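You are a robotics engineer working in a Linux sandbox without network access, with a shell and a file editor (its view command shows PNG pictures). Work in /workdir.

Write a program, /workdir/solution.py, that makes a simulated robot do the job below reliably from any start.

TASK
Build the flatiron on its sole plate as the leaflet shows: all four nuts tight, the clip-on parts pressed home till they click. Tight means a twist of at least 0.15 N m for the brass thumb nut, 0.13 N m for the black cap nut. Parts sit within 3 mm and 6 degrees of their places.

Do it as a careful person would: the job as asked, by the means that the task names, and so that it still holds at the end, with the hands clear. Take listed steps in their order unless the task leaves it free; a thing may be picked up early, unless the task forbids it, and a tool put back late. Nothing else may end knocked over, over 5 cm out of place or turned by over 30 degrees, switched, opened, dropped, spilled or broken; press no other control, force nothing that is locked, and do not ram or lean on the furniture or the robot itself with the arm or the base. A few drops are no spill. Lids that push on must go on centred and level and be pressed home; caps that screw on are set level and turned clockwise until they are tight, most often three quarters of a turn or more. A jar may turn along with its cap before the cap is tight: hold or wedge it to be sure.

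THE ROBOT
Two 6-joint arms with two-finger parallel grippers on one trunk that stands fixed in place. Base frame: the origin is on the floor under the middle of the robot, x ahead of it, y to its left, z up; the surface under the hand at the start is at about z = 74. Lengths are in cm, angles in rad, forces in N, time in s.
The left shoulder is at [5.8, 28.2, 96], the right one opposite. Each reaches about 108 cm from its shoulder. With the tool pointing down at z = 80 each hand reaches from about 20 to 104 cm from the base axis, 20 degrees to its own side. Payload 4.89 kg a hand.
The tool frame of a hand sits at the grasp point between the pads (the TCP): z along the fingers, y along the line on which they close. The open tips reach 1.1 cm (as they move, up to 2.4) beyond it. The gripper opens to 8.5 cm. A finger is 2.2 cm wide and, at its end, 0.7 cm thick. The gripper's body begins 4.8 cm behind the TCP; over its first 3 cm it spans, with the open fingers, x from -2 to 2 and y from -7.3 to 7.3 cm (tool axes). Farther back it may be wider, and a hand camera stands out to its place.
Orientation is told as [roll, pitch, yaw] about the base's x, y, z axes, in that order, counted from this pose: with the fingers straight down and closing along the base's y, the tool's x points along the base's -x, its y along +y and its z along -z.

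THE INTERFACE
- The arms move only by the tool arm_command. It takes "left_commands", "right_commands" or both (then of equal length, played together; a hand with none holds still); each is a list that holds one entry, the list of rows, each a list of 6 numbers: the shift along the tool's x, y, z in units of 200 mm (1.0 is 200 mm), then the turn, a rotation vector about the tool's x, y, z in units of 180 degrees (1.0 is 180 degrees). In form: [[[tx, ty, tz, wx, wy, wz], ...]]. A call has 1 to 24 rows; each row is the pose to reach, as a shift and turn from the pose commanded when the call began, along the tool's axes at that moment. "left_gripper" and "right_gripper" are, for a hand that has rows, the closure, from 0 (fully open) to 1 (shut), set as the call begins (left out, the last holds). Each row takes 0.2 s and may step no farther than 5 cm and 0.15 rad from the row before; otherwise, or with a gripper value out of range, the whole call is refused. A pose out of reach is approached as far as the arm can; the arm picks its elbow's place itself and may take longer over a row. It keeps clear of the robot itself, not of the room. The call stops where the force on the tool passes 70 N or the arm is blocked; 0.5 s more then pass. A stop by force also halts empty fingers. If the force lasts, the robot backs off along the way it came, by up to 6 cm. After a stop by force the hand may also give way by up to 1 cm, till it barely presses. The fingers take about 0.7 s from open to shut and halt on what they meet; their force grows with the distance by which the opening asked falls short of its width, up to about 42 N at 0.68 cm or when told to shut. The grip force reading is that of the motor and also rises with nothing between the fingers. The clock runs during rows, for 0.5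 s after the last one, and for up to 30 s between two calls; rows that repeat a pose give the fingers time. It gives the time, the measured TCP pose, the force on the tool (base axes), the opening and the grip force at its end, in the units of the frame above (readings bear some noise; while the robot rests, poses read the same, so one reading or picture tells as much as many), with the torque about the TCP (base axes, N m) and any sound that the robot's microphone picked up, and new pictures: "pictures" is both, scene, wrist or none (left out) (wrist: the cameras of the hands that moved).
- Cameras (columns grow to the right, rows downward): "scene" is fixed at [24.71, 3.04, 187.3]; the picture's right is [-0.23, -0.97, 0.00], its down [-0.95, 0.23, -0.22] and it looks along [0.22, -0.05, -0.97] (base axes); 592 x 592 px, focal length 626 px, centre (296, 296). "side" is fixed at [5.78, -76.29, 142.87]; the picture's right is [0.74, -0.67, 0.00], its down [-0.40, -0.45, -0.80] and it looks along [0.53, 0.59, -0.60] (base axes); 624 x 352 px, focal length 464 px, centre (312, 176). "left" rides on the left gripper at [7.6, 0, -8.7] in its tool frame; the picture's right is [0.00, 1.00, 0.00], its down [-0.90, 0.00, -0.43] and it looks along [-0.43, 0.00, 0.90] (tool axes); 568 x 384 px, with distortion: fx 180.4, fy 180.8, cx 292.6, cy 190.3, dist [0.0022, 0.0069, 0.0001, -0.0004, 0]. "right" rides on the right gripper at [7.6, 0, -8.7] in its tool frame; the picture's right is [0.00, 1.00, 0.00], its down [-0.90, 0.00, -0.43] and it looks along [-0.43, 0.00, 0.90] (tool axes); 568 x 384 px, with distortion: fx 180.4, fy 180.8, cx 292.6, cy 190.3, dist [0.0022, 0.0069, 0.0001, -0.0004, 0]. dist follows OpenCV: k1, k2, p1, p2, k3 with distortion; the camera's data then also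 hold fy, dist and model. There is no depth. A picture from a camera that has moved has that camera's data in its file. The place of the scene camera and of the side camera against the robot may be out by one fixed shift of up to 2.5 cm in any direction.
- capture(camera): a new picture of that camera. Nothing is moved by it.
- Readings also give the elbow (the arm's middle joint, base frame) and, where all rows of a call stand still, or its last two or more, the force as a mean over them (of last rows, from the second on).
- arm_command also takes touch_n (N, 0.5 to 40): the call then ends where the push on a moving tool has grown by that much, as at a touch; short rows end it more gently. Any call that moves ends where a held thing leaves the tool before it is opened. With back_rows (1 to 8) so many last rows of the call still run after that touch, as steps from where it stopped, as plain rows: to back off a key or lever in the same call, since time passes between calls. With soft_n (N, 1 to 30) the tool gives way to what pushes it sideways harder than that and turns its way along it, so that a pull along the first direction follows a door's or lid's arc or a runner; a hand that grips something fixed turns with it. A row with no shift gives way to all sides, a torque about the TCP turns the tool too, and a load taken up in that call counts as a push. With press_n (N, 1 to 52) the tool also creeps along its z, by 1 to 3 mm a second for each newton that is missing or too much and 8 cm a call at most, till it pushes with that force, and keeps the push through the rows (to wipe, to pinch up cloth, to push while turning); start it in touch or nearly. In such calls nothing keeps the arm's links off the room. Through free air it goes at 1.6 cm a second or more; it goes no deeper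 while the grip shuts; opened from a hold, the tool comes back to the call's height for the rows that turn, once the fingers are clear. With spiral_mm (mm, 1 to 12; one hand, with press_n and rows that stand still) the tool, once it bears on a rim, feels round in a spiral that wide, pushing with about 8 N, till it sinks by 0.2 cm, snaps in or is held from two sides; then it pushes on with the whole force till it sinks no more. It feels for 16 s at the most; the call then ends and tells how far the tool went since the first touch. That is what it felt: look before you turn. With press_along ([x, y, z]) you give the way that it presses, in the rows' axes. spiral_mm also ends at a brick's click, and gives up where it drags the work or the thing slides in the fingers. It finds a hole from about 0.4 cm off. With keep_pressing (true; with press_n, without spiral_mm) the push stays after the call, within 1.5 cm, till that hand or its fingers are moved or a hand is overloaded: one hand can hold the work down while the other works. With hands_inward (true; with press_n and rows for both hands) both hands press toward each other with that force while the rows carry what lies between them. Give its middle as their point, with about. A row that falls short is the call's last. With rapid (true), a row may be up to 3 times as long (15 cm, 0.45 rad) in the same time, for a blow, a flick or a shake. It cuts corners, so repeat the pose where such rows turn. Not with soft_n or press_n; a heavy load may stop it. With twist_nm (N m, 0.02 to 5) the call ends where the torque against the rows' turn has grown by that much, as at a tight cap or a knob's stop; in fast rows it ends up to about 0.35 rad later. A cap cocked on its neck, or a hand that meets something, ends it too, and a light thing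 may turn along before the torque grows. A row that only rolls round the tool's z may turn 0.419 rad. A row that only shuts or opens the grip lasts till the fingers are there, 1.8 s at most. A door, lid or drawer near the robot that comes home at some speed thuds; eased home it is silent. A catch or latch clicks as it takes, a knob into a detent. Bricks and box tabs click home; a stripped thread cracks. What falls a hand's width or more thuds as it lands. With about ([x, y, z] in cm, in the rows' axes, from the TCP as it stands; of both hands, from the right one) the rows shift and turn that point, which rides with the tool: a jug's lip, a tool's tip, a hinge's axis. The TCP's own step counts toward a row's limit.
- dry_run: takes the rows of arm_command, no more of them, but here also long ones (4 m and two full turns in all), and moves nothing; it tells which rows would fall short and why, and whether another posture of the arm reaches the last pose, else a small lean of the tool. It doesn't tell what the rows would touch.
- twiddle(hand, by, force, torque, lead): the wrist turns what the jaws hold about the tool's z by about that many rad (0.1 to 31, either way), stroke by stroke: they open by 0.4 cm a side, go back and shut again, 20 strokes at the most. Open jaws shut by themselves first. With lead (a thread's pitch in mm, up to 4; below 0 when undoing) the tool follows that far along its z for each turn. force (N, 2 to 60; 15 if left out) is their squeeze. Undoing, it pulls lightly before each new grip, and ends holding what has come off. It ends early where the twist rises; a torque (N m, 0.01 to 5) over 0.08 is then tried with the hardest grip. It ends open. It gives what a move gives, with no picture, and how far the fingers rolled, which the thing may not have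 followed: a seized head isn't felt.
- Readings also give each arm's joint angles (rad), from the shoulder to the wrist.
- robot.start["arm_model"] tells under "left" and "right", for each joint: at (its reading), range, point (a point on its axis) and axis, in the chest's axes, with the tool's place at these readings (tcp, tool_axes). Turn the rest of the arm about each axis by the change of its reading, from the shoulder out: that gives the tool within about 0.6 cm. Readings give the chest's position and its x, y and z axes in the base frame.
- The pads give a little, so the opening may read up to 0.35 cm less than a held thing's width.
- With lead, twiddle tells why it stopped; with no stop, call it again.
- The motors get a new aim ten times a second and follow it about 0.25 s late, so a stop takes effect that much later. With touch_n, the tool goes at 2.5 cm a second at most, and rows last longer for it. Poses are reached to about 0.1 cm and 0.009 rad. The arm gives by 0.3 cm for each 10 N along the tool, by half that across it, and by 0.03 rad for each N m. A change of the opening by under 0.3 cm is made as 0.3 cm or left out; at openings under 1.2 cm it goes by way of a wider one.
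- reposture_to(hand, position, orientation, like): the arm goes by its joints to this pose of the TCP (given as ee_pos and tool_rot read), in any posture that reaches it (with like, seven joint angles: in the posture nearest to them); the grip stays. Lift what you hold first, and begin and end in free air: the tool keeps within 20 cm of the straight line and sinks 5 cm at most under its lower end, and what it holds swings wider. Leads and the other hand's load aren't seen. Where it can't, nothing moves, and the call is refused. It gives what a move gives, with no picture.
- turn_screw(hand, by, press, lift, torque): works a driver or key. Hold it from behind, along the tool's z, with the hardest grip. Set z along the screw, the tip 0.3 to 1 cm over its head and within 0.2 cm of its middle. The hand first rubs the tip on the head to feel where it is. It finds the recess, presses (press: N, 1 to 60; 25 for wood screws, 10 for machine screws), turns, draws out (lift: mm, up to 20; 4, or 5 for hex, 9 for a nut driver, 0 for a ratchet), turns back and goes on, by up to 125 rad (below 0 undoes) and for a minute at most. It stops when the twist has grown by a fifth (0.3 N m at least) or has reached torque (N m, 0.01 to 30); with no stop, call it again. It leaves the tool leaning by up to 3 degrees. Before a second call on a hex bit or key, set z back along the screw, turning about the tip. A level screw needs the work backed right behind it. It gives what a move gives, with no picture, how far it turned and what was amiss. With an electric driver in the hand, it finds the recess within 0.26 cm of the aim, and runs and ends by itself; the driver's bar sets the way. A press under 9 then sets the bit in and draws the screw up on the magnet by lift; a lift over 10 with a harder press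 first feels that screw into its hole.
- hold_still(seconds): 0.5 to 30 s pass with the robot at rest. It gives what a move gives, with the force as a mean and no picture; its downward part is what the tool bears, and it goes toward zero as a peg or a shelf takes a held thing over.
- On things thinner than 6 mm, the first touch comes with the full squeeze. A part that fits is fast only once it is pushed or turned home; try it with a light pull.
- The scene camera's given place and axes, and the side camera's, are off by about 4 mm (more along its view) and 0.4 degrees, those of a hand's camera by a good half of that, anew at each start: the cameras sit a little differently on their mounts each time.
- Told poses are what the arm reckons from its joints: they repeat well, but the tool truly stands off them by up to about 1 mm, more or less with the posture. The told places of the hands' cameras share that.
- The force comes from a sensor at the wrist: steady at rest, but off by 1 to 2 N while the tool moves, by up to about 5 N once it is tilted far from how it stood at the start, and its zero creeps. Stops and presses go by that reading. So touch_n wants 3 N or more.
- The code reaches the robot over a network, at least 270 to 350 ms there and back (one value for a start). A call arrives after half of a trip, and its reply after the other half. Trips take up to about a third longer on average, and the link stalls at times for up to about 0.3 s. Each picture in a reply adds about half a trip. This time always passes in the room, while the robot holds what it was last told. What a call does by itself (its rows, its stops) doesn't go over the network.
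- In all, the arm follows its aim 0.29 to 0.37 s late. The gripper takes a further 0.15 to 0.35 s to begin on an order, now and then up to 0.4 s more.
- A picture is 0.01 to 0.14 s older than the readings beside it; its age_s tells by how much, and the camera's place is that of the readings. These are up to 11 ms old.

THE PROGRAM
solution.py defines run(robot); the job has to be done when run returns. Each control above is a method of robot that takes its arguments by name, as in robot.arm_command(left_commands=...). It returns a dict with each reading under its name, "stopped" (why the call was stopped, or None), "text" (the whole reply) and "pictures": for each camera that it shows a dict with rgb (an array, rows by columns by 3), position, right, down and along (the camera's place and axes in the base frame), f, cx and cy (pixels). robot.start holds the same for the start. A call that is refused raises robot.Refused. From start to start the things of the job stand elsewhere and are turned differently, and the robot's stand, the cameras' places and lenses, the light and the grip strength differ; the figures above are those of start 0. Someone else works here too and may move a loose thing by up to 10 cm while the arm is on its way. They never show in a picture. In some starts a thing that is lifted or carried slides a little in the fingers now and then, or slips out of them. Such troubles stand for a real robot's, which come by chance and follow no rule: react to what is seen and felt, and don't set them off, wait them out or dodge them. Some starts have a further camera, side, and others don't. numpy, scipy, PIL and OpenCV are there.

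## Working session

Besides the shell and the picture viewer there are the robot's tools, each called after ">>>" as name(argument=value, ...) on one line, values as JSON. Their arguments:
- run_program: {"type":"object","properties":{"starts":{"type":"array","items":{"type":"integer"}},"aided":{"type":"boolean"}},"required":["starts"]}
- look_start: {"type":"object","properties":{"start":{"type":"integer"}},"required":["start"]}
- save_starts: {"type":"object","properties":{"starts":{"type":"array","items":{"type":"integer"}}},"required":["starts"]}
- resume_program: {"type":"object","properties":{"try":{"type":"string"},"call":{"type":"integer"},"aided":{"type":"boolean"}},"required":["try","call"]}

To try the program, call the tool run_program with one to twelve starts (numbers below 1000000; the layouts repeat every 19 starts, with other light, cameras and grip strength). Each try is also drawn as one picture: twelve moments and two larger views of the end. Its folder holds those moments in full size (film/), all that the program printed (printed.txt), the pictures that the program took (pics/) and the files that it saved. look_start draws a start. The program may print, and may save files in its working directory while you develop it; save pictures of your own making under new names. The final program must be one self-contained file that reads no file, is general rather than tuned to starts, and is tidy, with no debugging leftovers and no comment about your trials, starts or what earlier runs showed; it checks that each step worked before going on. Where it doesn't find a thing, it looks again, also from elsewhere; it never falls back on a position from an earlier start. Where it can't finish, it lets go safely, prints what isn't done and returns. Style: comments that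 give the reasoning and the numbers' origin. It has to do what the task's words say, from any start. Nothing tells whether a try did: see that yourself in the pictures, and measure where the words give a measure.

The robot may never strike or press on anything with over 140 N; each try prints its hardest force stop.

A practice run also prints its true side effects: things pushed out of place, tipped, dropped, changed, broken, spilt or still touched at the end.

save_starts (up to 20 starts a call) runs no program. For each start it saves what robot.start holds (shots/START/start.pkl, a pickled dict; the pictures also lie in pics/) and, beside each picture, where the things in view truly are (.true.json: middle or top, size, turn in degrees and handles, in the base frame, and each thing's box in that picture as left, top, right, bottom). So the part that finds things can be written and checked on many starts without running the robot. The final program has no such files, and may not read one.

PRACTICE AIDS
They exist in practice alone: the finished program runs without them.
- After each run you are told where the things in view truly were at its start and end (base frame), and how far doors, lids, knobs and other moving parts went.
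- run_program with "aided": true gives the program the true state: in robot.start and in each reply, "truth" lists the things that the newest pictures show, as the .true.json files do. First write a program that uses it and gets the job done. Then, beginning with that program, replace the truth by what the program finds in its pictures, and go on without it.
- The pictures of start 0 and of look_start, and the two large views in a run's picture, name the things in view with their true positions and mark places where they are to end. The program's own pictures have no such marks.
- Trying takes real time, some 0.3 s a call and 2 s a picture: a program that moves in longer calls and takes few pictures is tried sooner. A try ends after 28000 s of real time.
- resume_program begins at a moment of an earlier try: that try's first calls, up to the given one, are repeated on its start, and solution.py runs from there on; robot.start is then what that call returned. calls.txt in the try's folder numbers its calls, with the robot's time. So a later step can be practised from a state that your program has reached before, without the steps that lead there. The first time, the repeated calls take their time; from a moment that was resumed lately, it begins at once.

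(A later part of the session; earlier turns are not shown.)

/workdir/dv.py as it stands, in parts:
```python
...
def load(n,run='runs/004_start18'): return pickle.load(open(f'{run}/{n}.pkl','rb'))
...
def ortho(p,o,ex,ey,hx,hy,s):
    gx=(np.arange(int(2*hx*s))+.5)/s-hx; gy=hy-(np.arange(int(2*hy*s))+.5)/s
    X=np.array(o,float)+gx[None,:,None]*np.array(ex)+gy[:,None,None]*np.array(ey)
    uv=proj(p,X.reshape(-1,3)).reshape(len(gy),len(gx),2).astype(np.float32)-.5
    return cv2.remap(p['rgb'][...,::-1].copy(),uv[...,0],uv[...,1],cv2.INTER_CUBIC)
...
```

View /workdir/v/a.png

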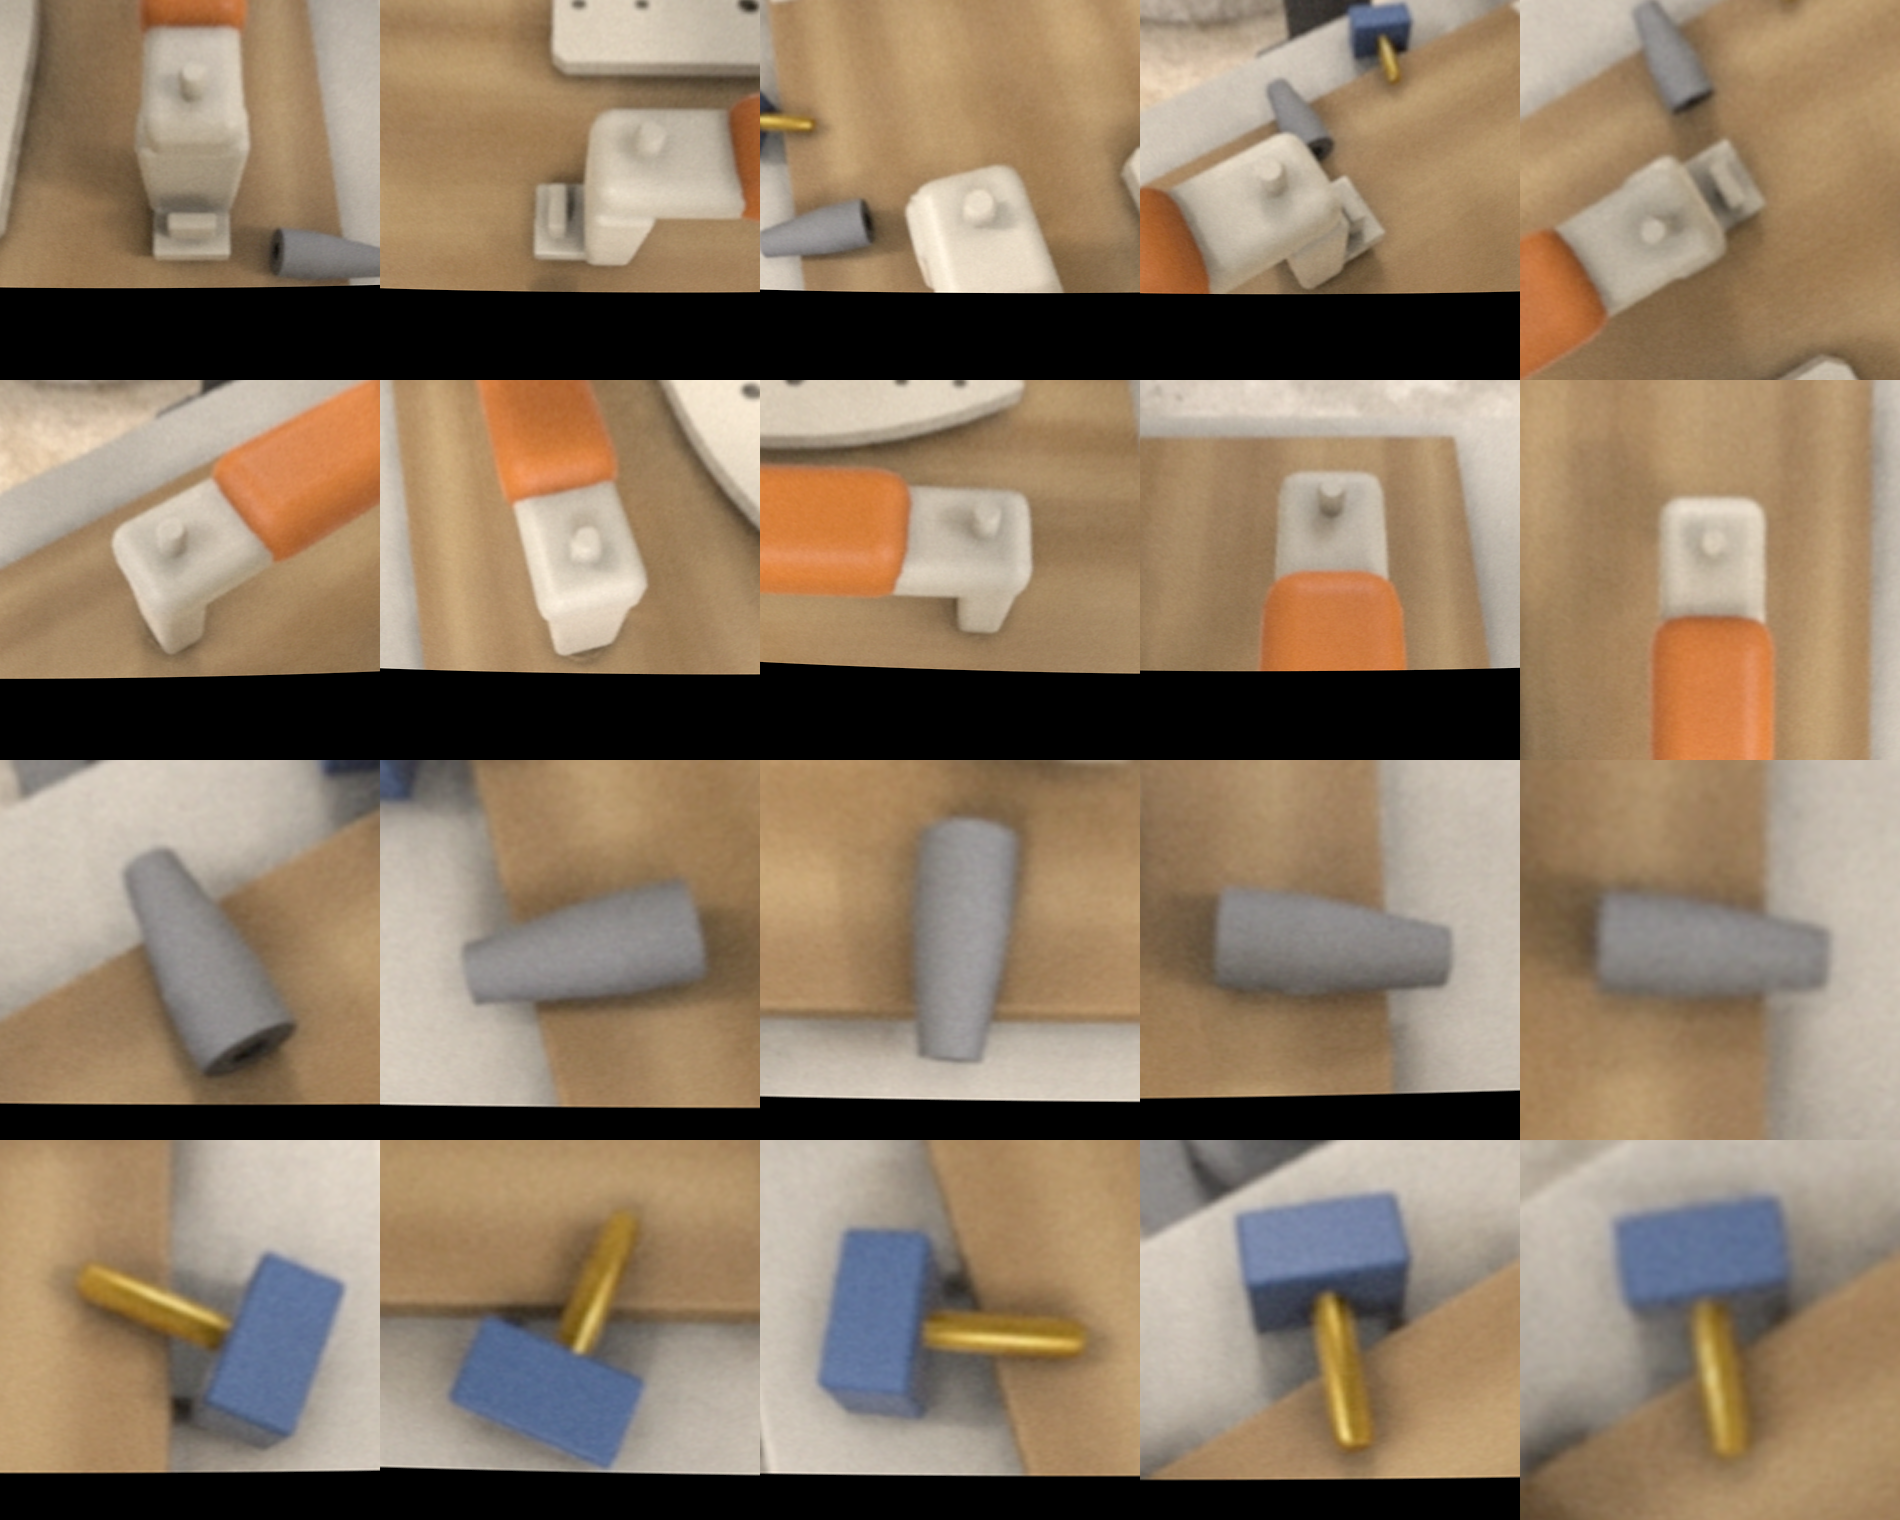

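View /workdir/v/b.png

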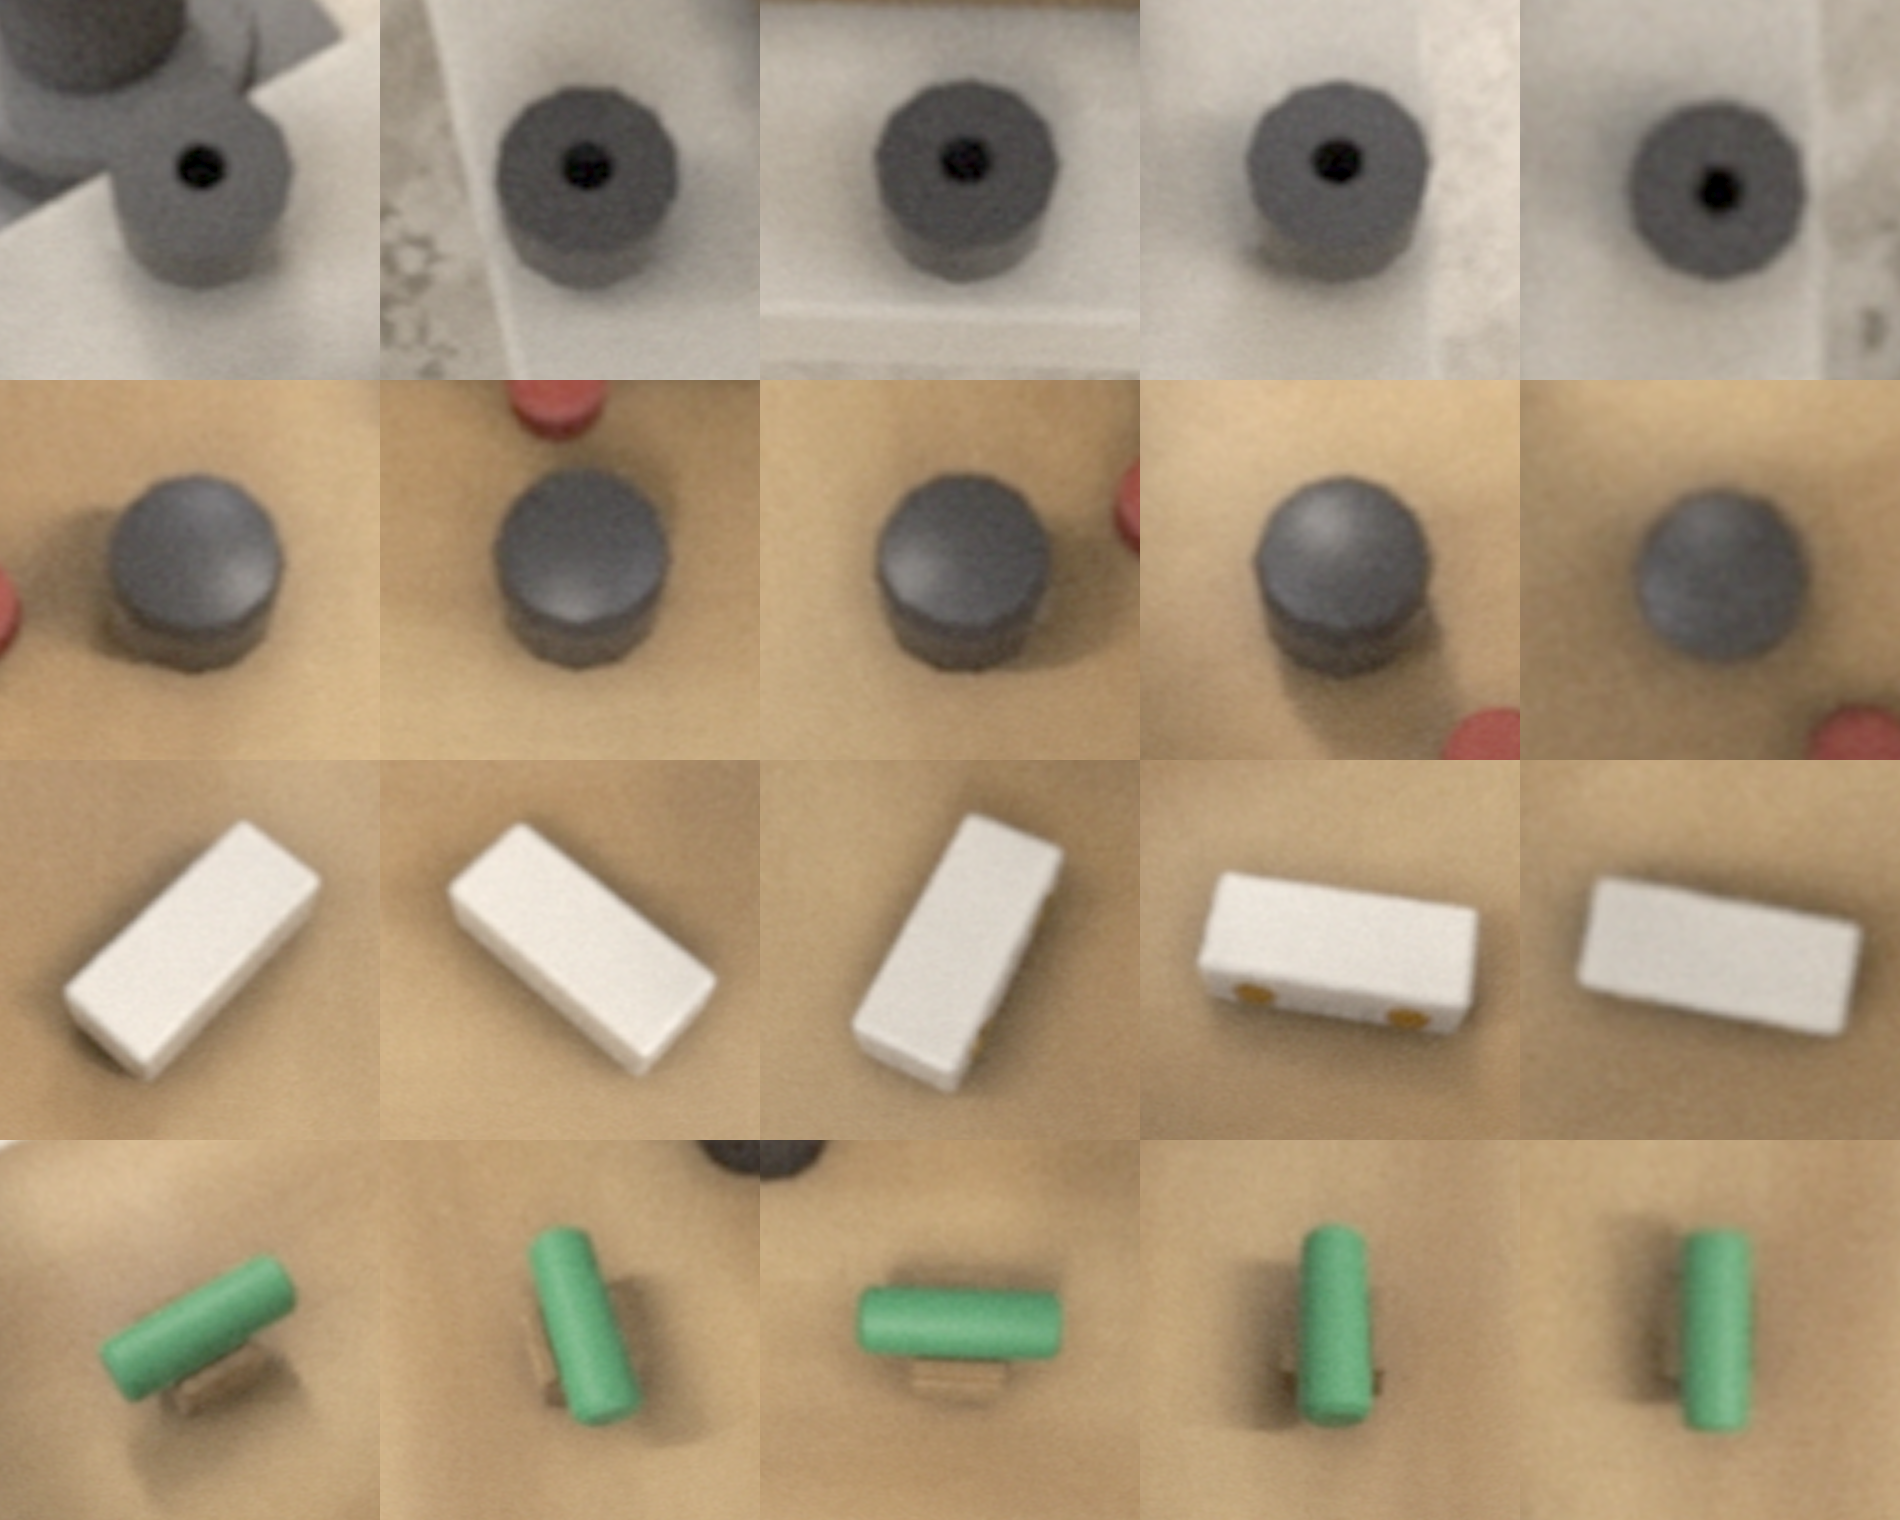

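View /workdir/v/c.png

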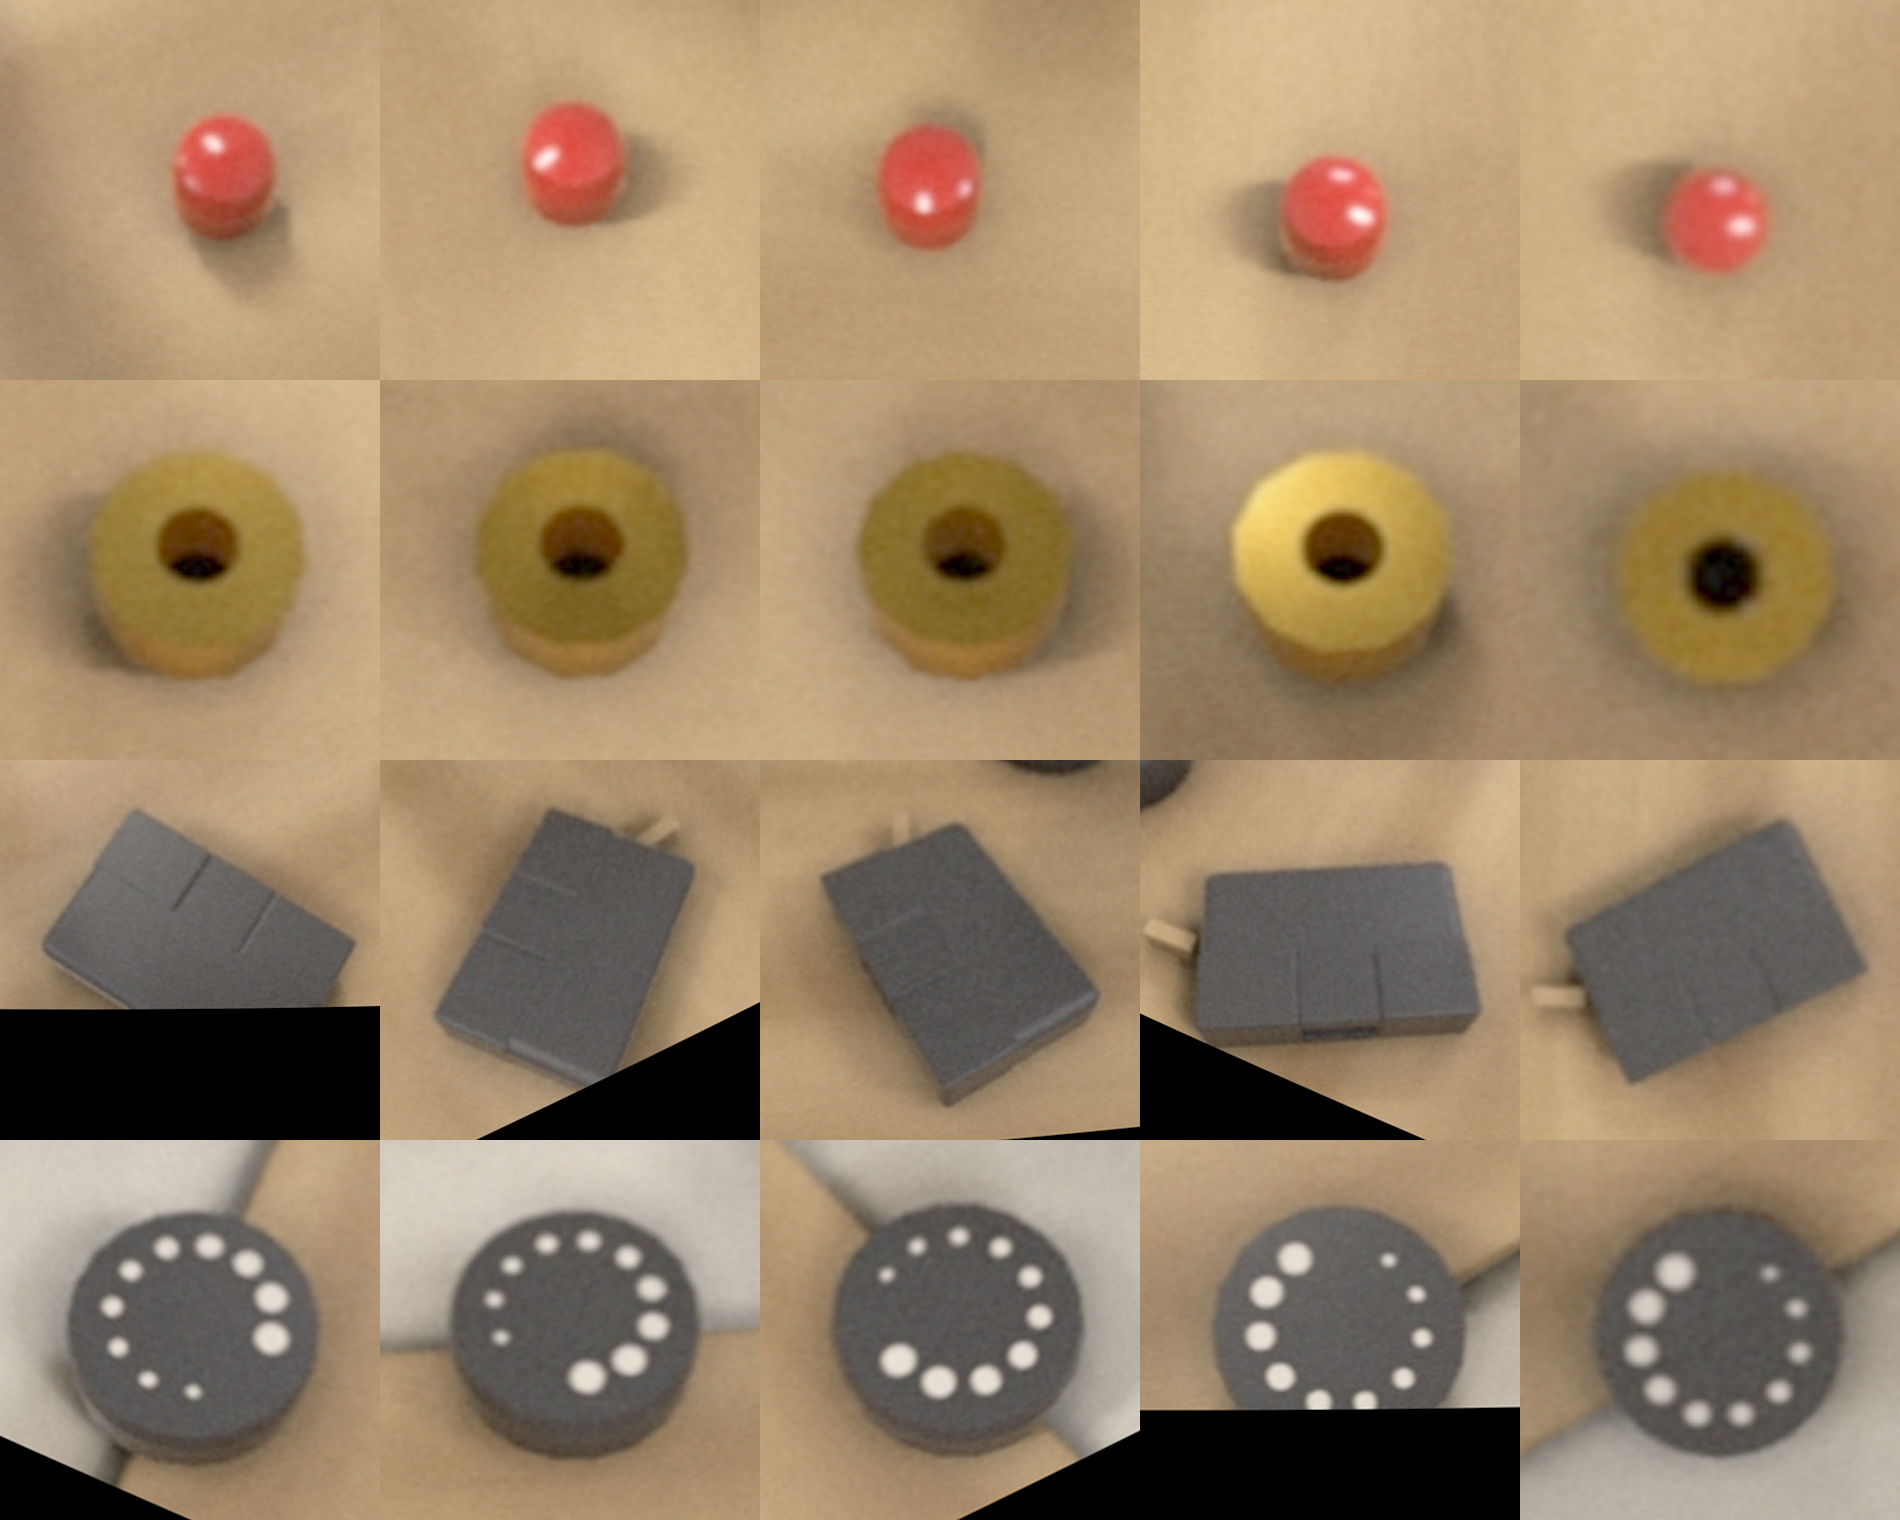

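View /workdir/v/d.png

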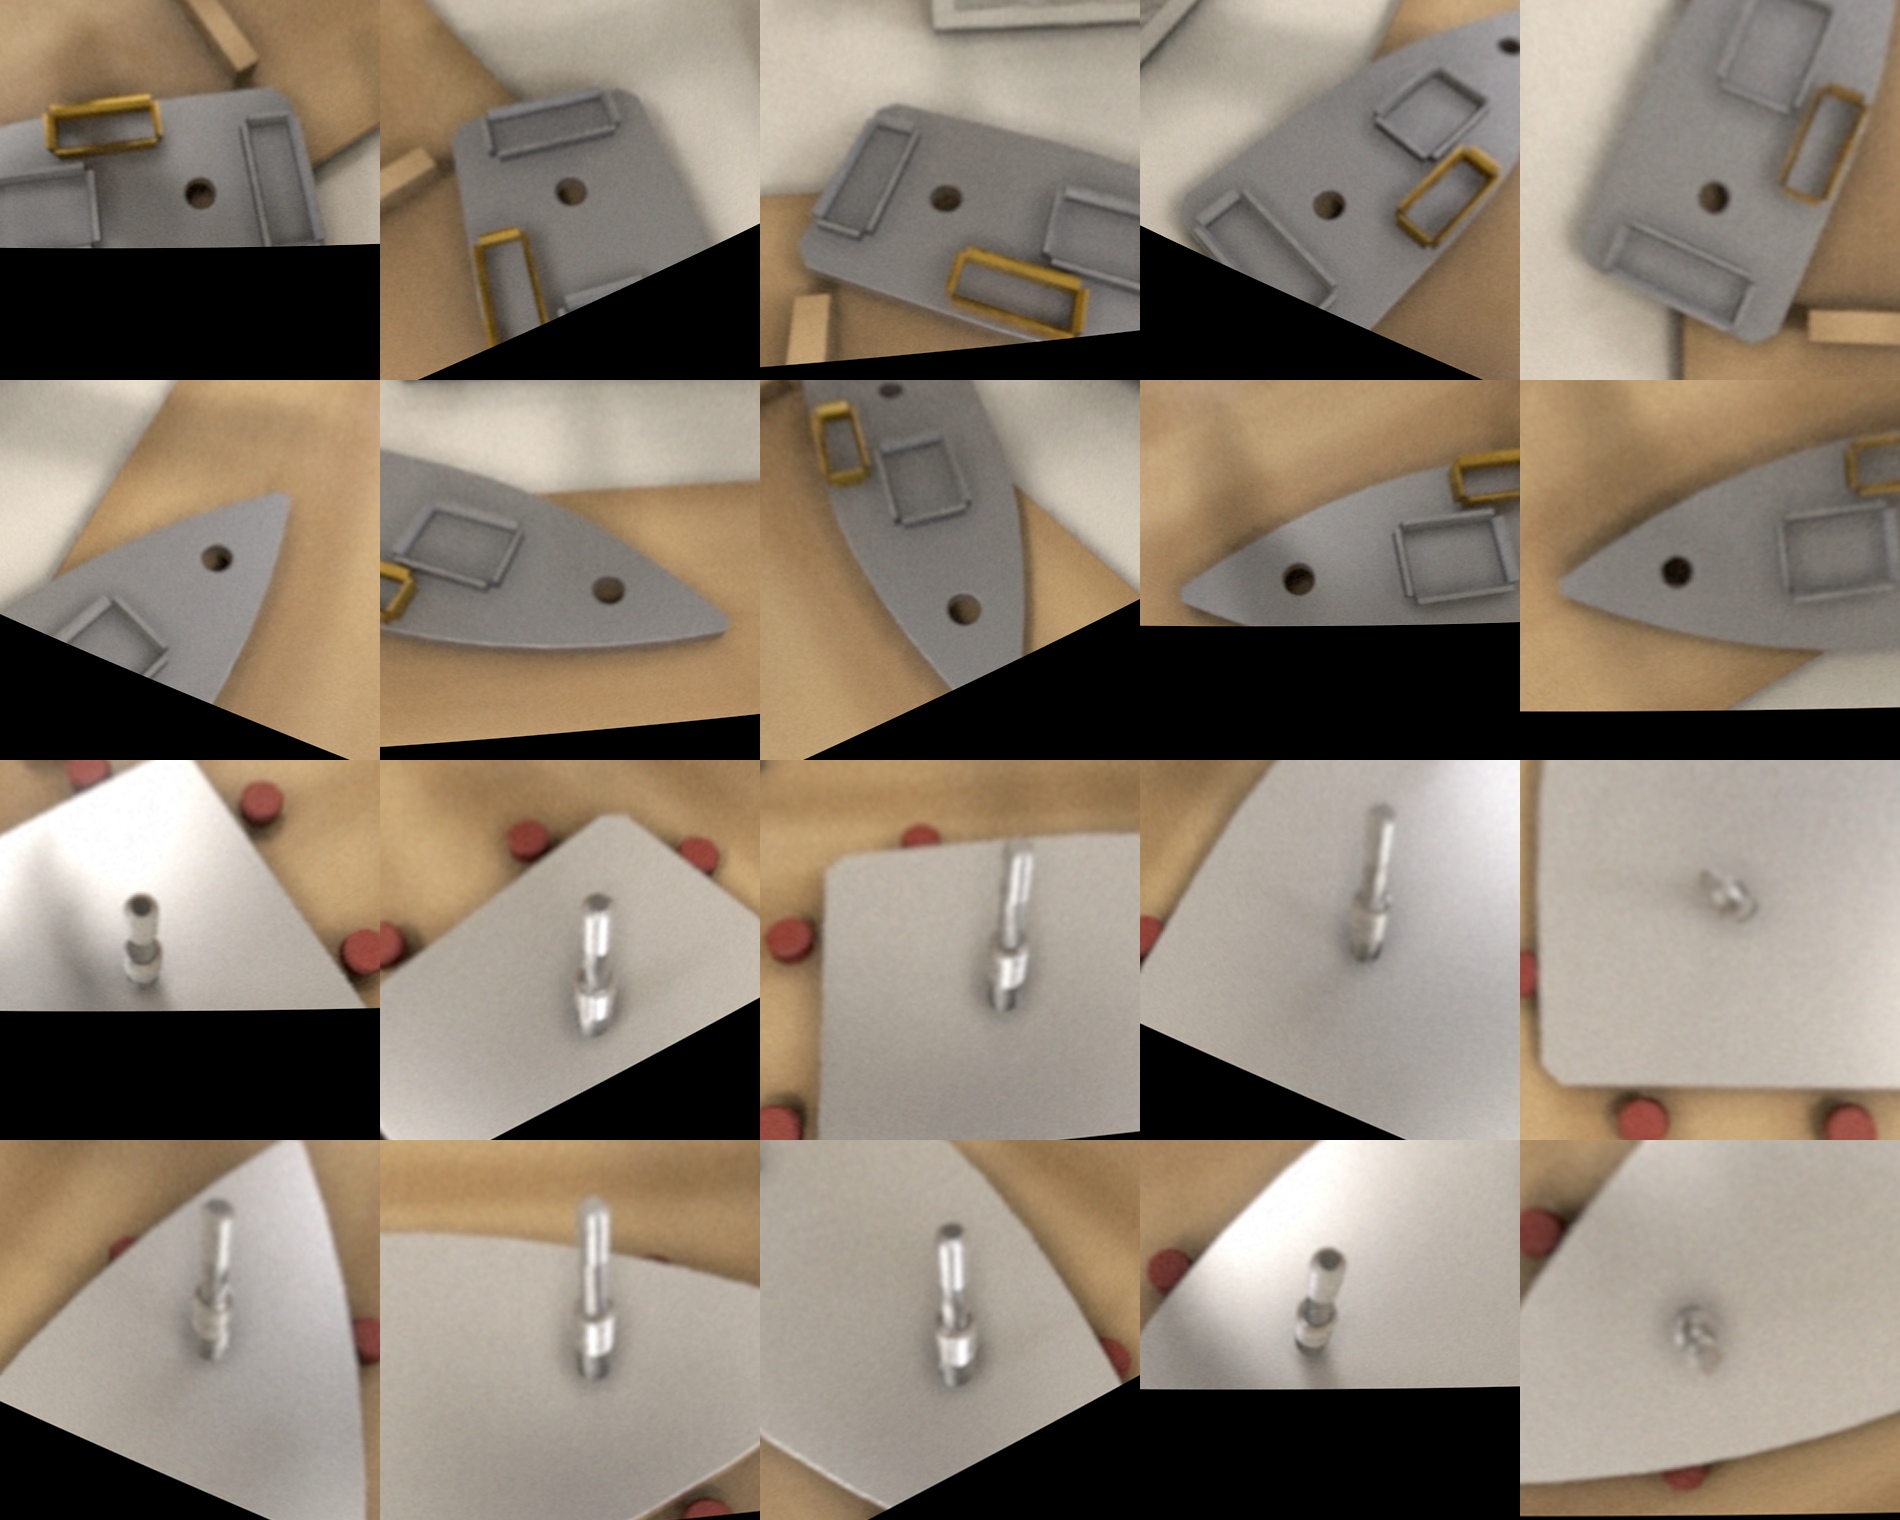

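```bash
cd /workdir
python3 - <<'E'
from dv import *
def grid(im,hx,hy,s):
    for x in range(-int(hx),int(hx)+1):
        for y in range(-int(hy),int(hy)+1):
            cv2.circle(im,(int((x+hx)*s),int((hy-y)*s)),2 if x and y else 3,(255,255,0),-1)
    return im
def o(n,c,yaw,hx=11,hy=5.5,s=42):
    a=np.radians(yaw); return grid(ortho(load(n),c,[np.cos(a),np.sin(a),0],[-np.sin(a),np.cos(a),0],hx,hy,s),hx,hy,s)
cv2.imwrite('v/a.png',np.vstack([np.hstack([o('heat4',(50,21.3,76.2),-90),o('ins4',(60.5,21.3,76.2),-90)]),np.hstack([o('deck4',(58.8,-37.4,76.5),-90),o('cover4',(76.3,-42.2,78.4),44)]),np.hstack([o('soleR4',(63,-8,75.7),-90),o('ppR4',(75.3,10.2,75.5),-113)])]))
E
```

```text
(no output)
```

View /workdir/v/a.png

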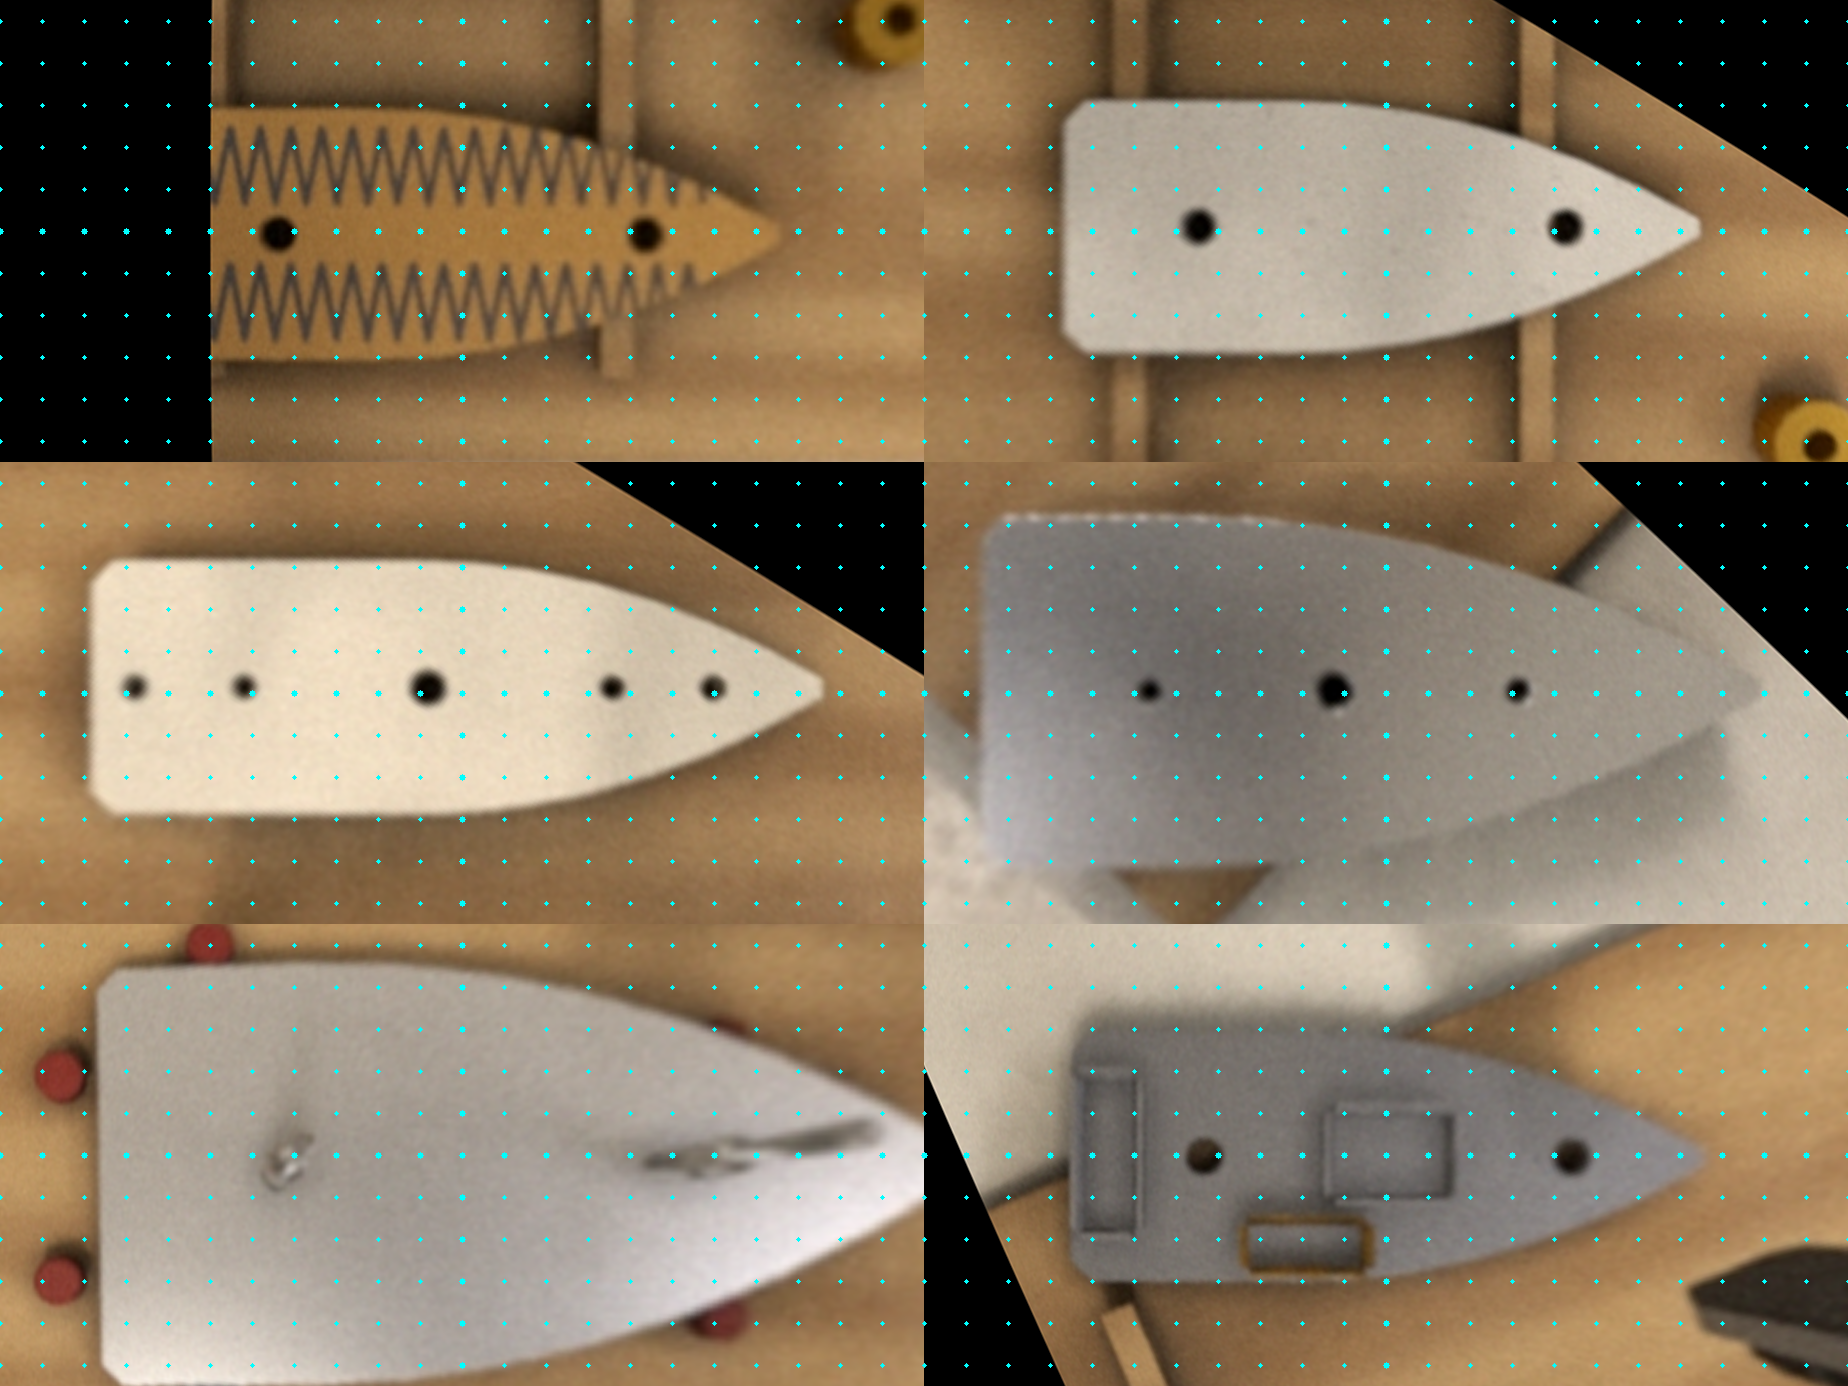

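```bash
mkdir -p /workdir/src; cd /workdir; cat > src/a_geo.py <<'E'
import itertools

import cv2
import numpy as np
from scipy.spatial import ConvexHull
from scipy.spatial.transform import Rotation

# ----------------------------------------------------------------------------
# Poses (4 x 4 matrices, cm and rad)
# ----------------------------------------------------------------------------

EX, EY, EZ = np.eye(3)
PI = np.pi
inv = np.linalg.inv
norm = np.linalg.norm


def unit(v):
    return v / np.maximum(norm(v, axis=-1, keepdims=True), 1e-9)


def pose(at=(0, 0, 0), turn=(0, 0, 0)):
    """A pose from a place and a rotation vector or matrix."""
    T = np.eye(4)
    turn = np.asarray(turn, float)
    T[:3, :3] = turn if turn.ndim == 2 else cv2.Rodrigues(turn)[0]
    T[:3, 3] = at
    return T


def turned(x=0.0, y=0.0, z=0.0):
    return pose(turn=(x, y, z))


def rotvec(T):
    return Rotation.from_matrix(T[:3, :3]).as_rotvec()


def carry(T, points):
    return np.asarray(points, float) @ T[:3, :3].T + T[:3, 3]


def shifted(T, by):
    """T moved along the base axes."""
    return pose(by) @ T


def gap(A, B):
    """Distance and angle between two poses."""
    return norm(A[:3, 3] - B[:3, 3]), norm(rotvec(inv(A) @ B))


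def between(A, B, s):
    T = A @ pose(turn=s * rotvec(inv(A) @ B))
    T[:3, 3] = (1 - s) * A[:3, 3] + s * B[:3, 3]
    return T


def heading(v):
    return np.arctan2(v[1], v[0])


def wrapped(angle):
    return (angle + PI) % (2 * PI) - PI


# ----------------------------------------------------------------------------
# Shapes: unions of convex pieces, with flat marks such as holes
# ----------------------------------------------------------------------------

def box(x, y, z, bevel=0.0):
    """Corners of a box given by three ranges; a bevel stands in for rounded edges."""
    lo, hi = np.array([x, y, z], float).T
    signs = np.array(list(itertools.product((-1, 1), repeat=3)))
    half = (hi - lo) / 2
    if bevel:
        return np.vstack([(lo + hi) / 2 + signs * (half - bevel * (1 - e)) for e in np.eye(3)])
    return (lo + hi) / 2 + signs * half


def ring(radius, z, x=0.0, y=0.0, sides=24):
    a = (np.arange(sides) + 0.5) * 2 * PI / sides
    return np.c_[x + radius * np.cos(a), y + radius * np.sin(a), np.full(sides, z)]


def lathe(profile, x=0.0, y=0.0, sides=24):
    """Corners of a body of revolution from its (radius, height) pairs."""
    return np.vstack([ring(r, z, x, y, sides) for r, z in profile])


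def iron_outline(rear, bend, tip, half, z, power=2.0, corner=0.5, nose=0.2):
    """The outline that all plates share: parallel from the heel to the bend, then curving to the nose."""
    u = np.linspace(0, 1, 11)
    x = np.r_[rear, rear + corner, bend + (tip - bend) * u]
    y = np.r_[half - corner, half, half - (half - nose) * u ** power]
    return np.c_[np.r_[x, x], np.r_[y, -y], np.full(2 * len(x), z)]


class Shape:
    """Holds the faces of convex pieces and sample points along their edges and marks.

    A mark is (loop of points, normal of the face that bears it, sign): the sign is -1 where the
    inside is darker than the face, 1 where it is lighter and 0 where that depends on the light.
    """

    def __init__(self, pieces, marks=(), spacing=0.2, creases=True):
        self.pieces = pieces
        self.corners = np.vstack(pieces)
        self.planes, edges, first = [], [], 0
        for points in pieces:
            hull = ConvexHull(points)
            faces = hull.equations
            self.planes.append(faces[np.unique(faces.round(5), axis=0, return_index=True)[1]])
            for i, (simplex, neighbours) in enumerate(zip(hull.simplices, hull.neighbors)):
                for k, j in enumerate(neighbours):
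                    bend = faces[i, :3] @ faces[j, :3]
                    if j > i and bend < 0.99999:
                        a, b = np.delete(simplex, k) + first
                        edges.append((a, b, faces[i, :3], faces[j, :3], creases and bend < 0.5, 0, 0))
            first += len(points)
        for loop, normal, sign in marks:
            middle = loop.mean(0)
            for k in range(len(loop)):
                nxt = (k + 1) % len(loop)
                out = 1e-3 * unit((loop[k] + loop[nxt]) / 2 - middle)
                edges.append((first + k, first + nxt, normal + out, normal + out, True, 1, sign))
            first += len(loop)
        self.vertices = np.vstack(list(pieces) + [m[0] for m in marks])
        a, b, n1, n2, sharp, mark, sign = map(np.array, zip(*edges))
        length = norm(self.vertices[b] - self.vertices[a], axis=1)
        count = np.maximum(1, np.round(length / spacing)).astype(int)
        e = np.repeat(np.arange(len(a)), count)
        s = np.concatenate([(np.arange(n) + 0.5) / n for n in count])[:, None]
        self.ends = a[e], b[e], s
        self.points = self.vertices[a[e]] * (1 - s) + self.vertices[b[e]] * s
        self.steps = (self.vertices[b[e]] - self.vertices[a[e]]) / count[e, None]
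        self.n1, self.n2, self.sharp, self.mark, self.sign = n1[e], n2[e], sharp[e], mark[e] > 0, sign[e]
        self.middle = (self.corners.min(0) + self.corners.max(0)) / 2
        self.radius = norm(self.corners - self.middle, axis=1).max()

    def distance(self, points):
        """Distance from the surface, below 0 inside (a little short of the truth off the edges)."""
        return np.min([(points @ f[:, :3].T + f[:, 3]).max(1) for f in self.planes], axis=0)

    def hides(self, points, eye, margin=-0.02):
        """Whether the shape, grown by the margin, lies between each point and the eye."""
        hidden = np.zeros(len(points), bool)
        for f in self.planes:
            here = points @ f[:, :3].T + f[:, 3] - margin
            there = f[:, :3] @ eye + f[:, 3] - margin
            cross = here / np.where(np.abs(here - there) < 1e-9, 1e-9, here - there)
            enter = np.where(here > 0, np.where(there > 0, 2, cross), 0).max(1)
            leave = np.where((here <= 0) & (there > 0), cross, 1).min(1)
            hidden |= enter < leave
        return hidden

    def seen_from(self, eye):
        """Indices of the samples that show from the eye, and which of them lie on the outline."""
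        ray = eye - self.points
        f1, f2 = (ray * self.n1).sum(1) > 0, (ray * self.n2).sum(1) > 0
        i = np.flatnonzero((f1 != f2) | (f1 & self.sharp))
        if len(self.planes) > 1:
            i = i[~self.hides(self.points[i], eye)]
        return i, f1[i] != f2[i]
E
cat > dev.py <<'E'
"""dev: load src/*.py into one namespace"""
import glob,pickle,sys,time,json,os
for _f in sorted(glob.glob('/workdir/src/*.py')):
    exec(compile(open(_f).read(),_f,'exec'),globals())
E
python3 - <<'E'
import cv2,pickle,numpy as np
p=pickle.load(open('/workdir/runs/004_start18/term4.pkl','rb'))
im=p['rgb'][...,::-1]
im=(255*(im/255.)**.6).astype(np.uint8)
cv2.imwrite('/workdir/v/a.png',cv2.resize(im,None,fx=2.5,fy=2.5,interpolation=cv2.INTER_CUBIC))
for n in ['term0','term1','term2','term3','term4','cord4','heat4']:
    p=pickle.load(open(f'/workdir/runs/004_start18/{n}.pkl','rb'))
    print(p['R'].T@(p['position']-p['tcp']),p['R'].T@p['along'],p['R'].T@p['right'])
print(p['rgb'][100,200:230,0])
E
```

```text
[ 7.50730077  0.05088627 -8.74773947] [-0.43042193  0.00122989  0.90262333] [ 2.29630560e-04  1.00001026e+00 -1.26218929e-03]
[ 7.46354377 -0.04906575 -8.77285056] [-0.43003427  0.0022272   0.90279551] [ 6.22323481e-04  9.99998574e-01 -2.11276193e-03]
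[ 7.52023585 -0.08093059 -8.80368122] [-4.30407432e-01  7.24939451e-06  9.02671713e-01] [1.40958309e-05 9.99993905e-01 8.84884276e-06]
[ 7.60206143e+00 -2.35460751e-03 -8.80732403e+00] [-4.29352800e-01  9.11607457e-06  9.03163503e-01] [3.42032140e-04 9.99993669e-01 2.10456290e-04]
[ 7.66256023e+00 -7.11701431e-03 -8.79001820e+00] [-0.4296732  -0.00098956  0.90300703] [2.58895129e-04 9.99964871e-01 1.20011529e-03]
[ 7.55230284  0.08120821 -8.8049774 ] [-4.29898752e-01 -1.81202983e-04  9.02863046e-01] [1.00270901e-04 1.00000320e+00 2.99801724e-04]
[ 7.57002021  0.08087801 -8.79017934] [-4.30000256e-01  5.93180726e-04  9.02800619e-01] [ 1.03673206e-04  1.00000060e+00 -7.00001266e-04]
[194 195 193 193 191 190 191 191 192 191 191 184 184 191 187 184 177 174
 169 164 159 155 149 148 154 155 154 155 156 159]
```

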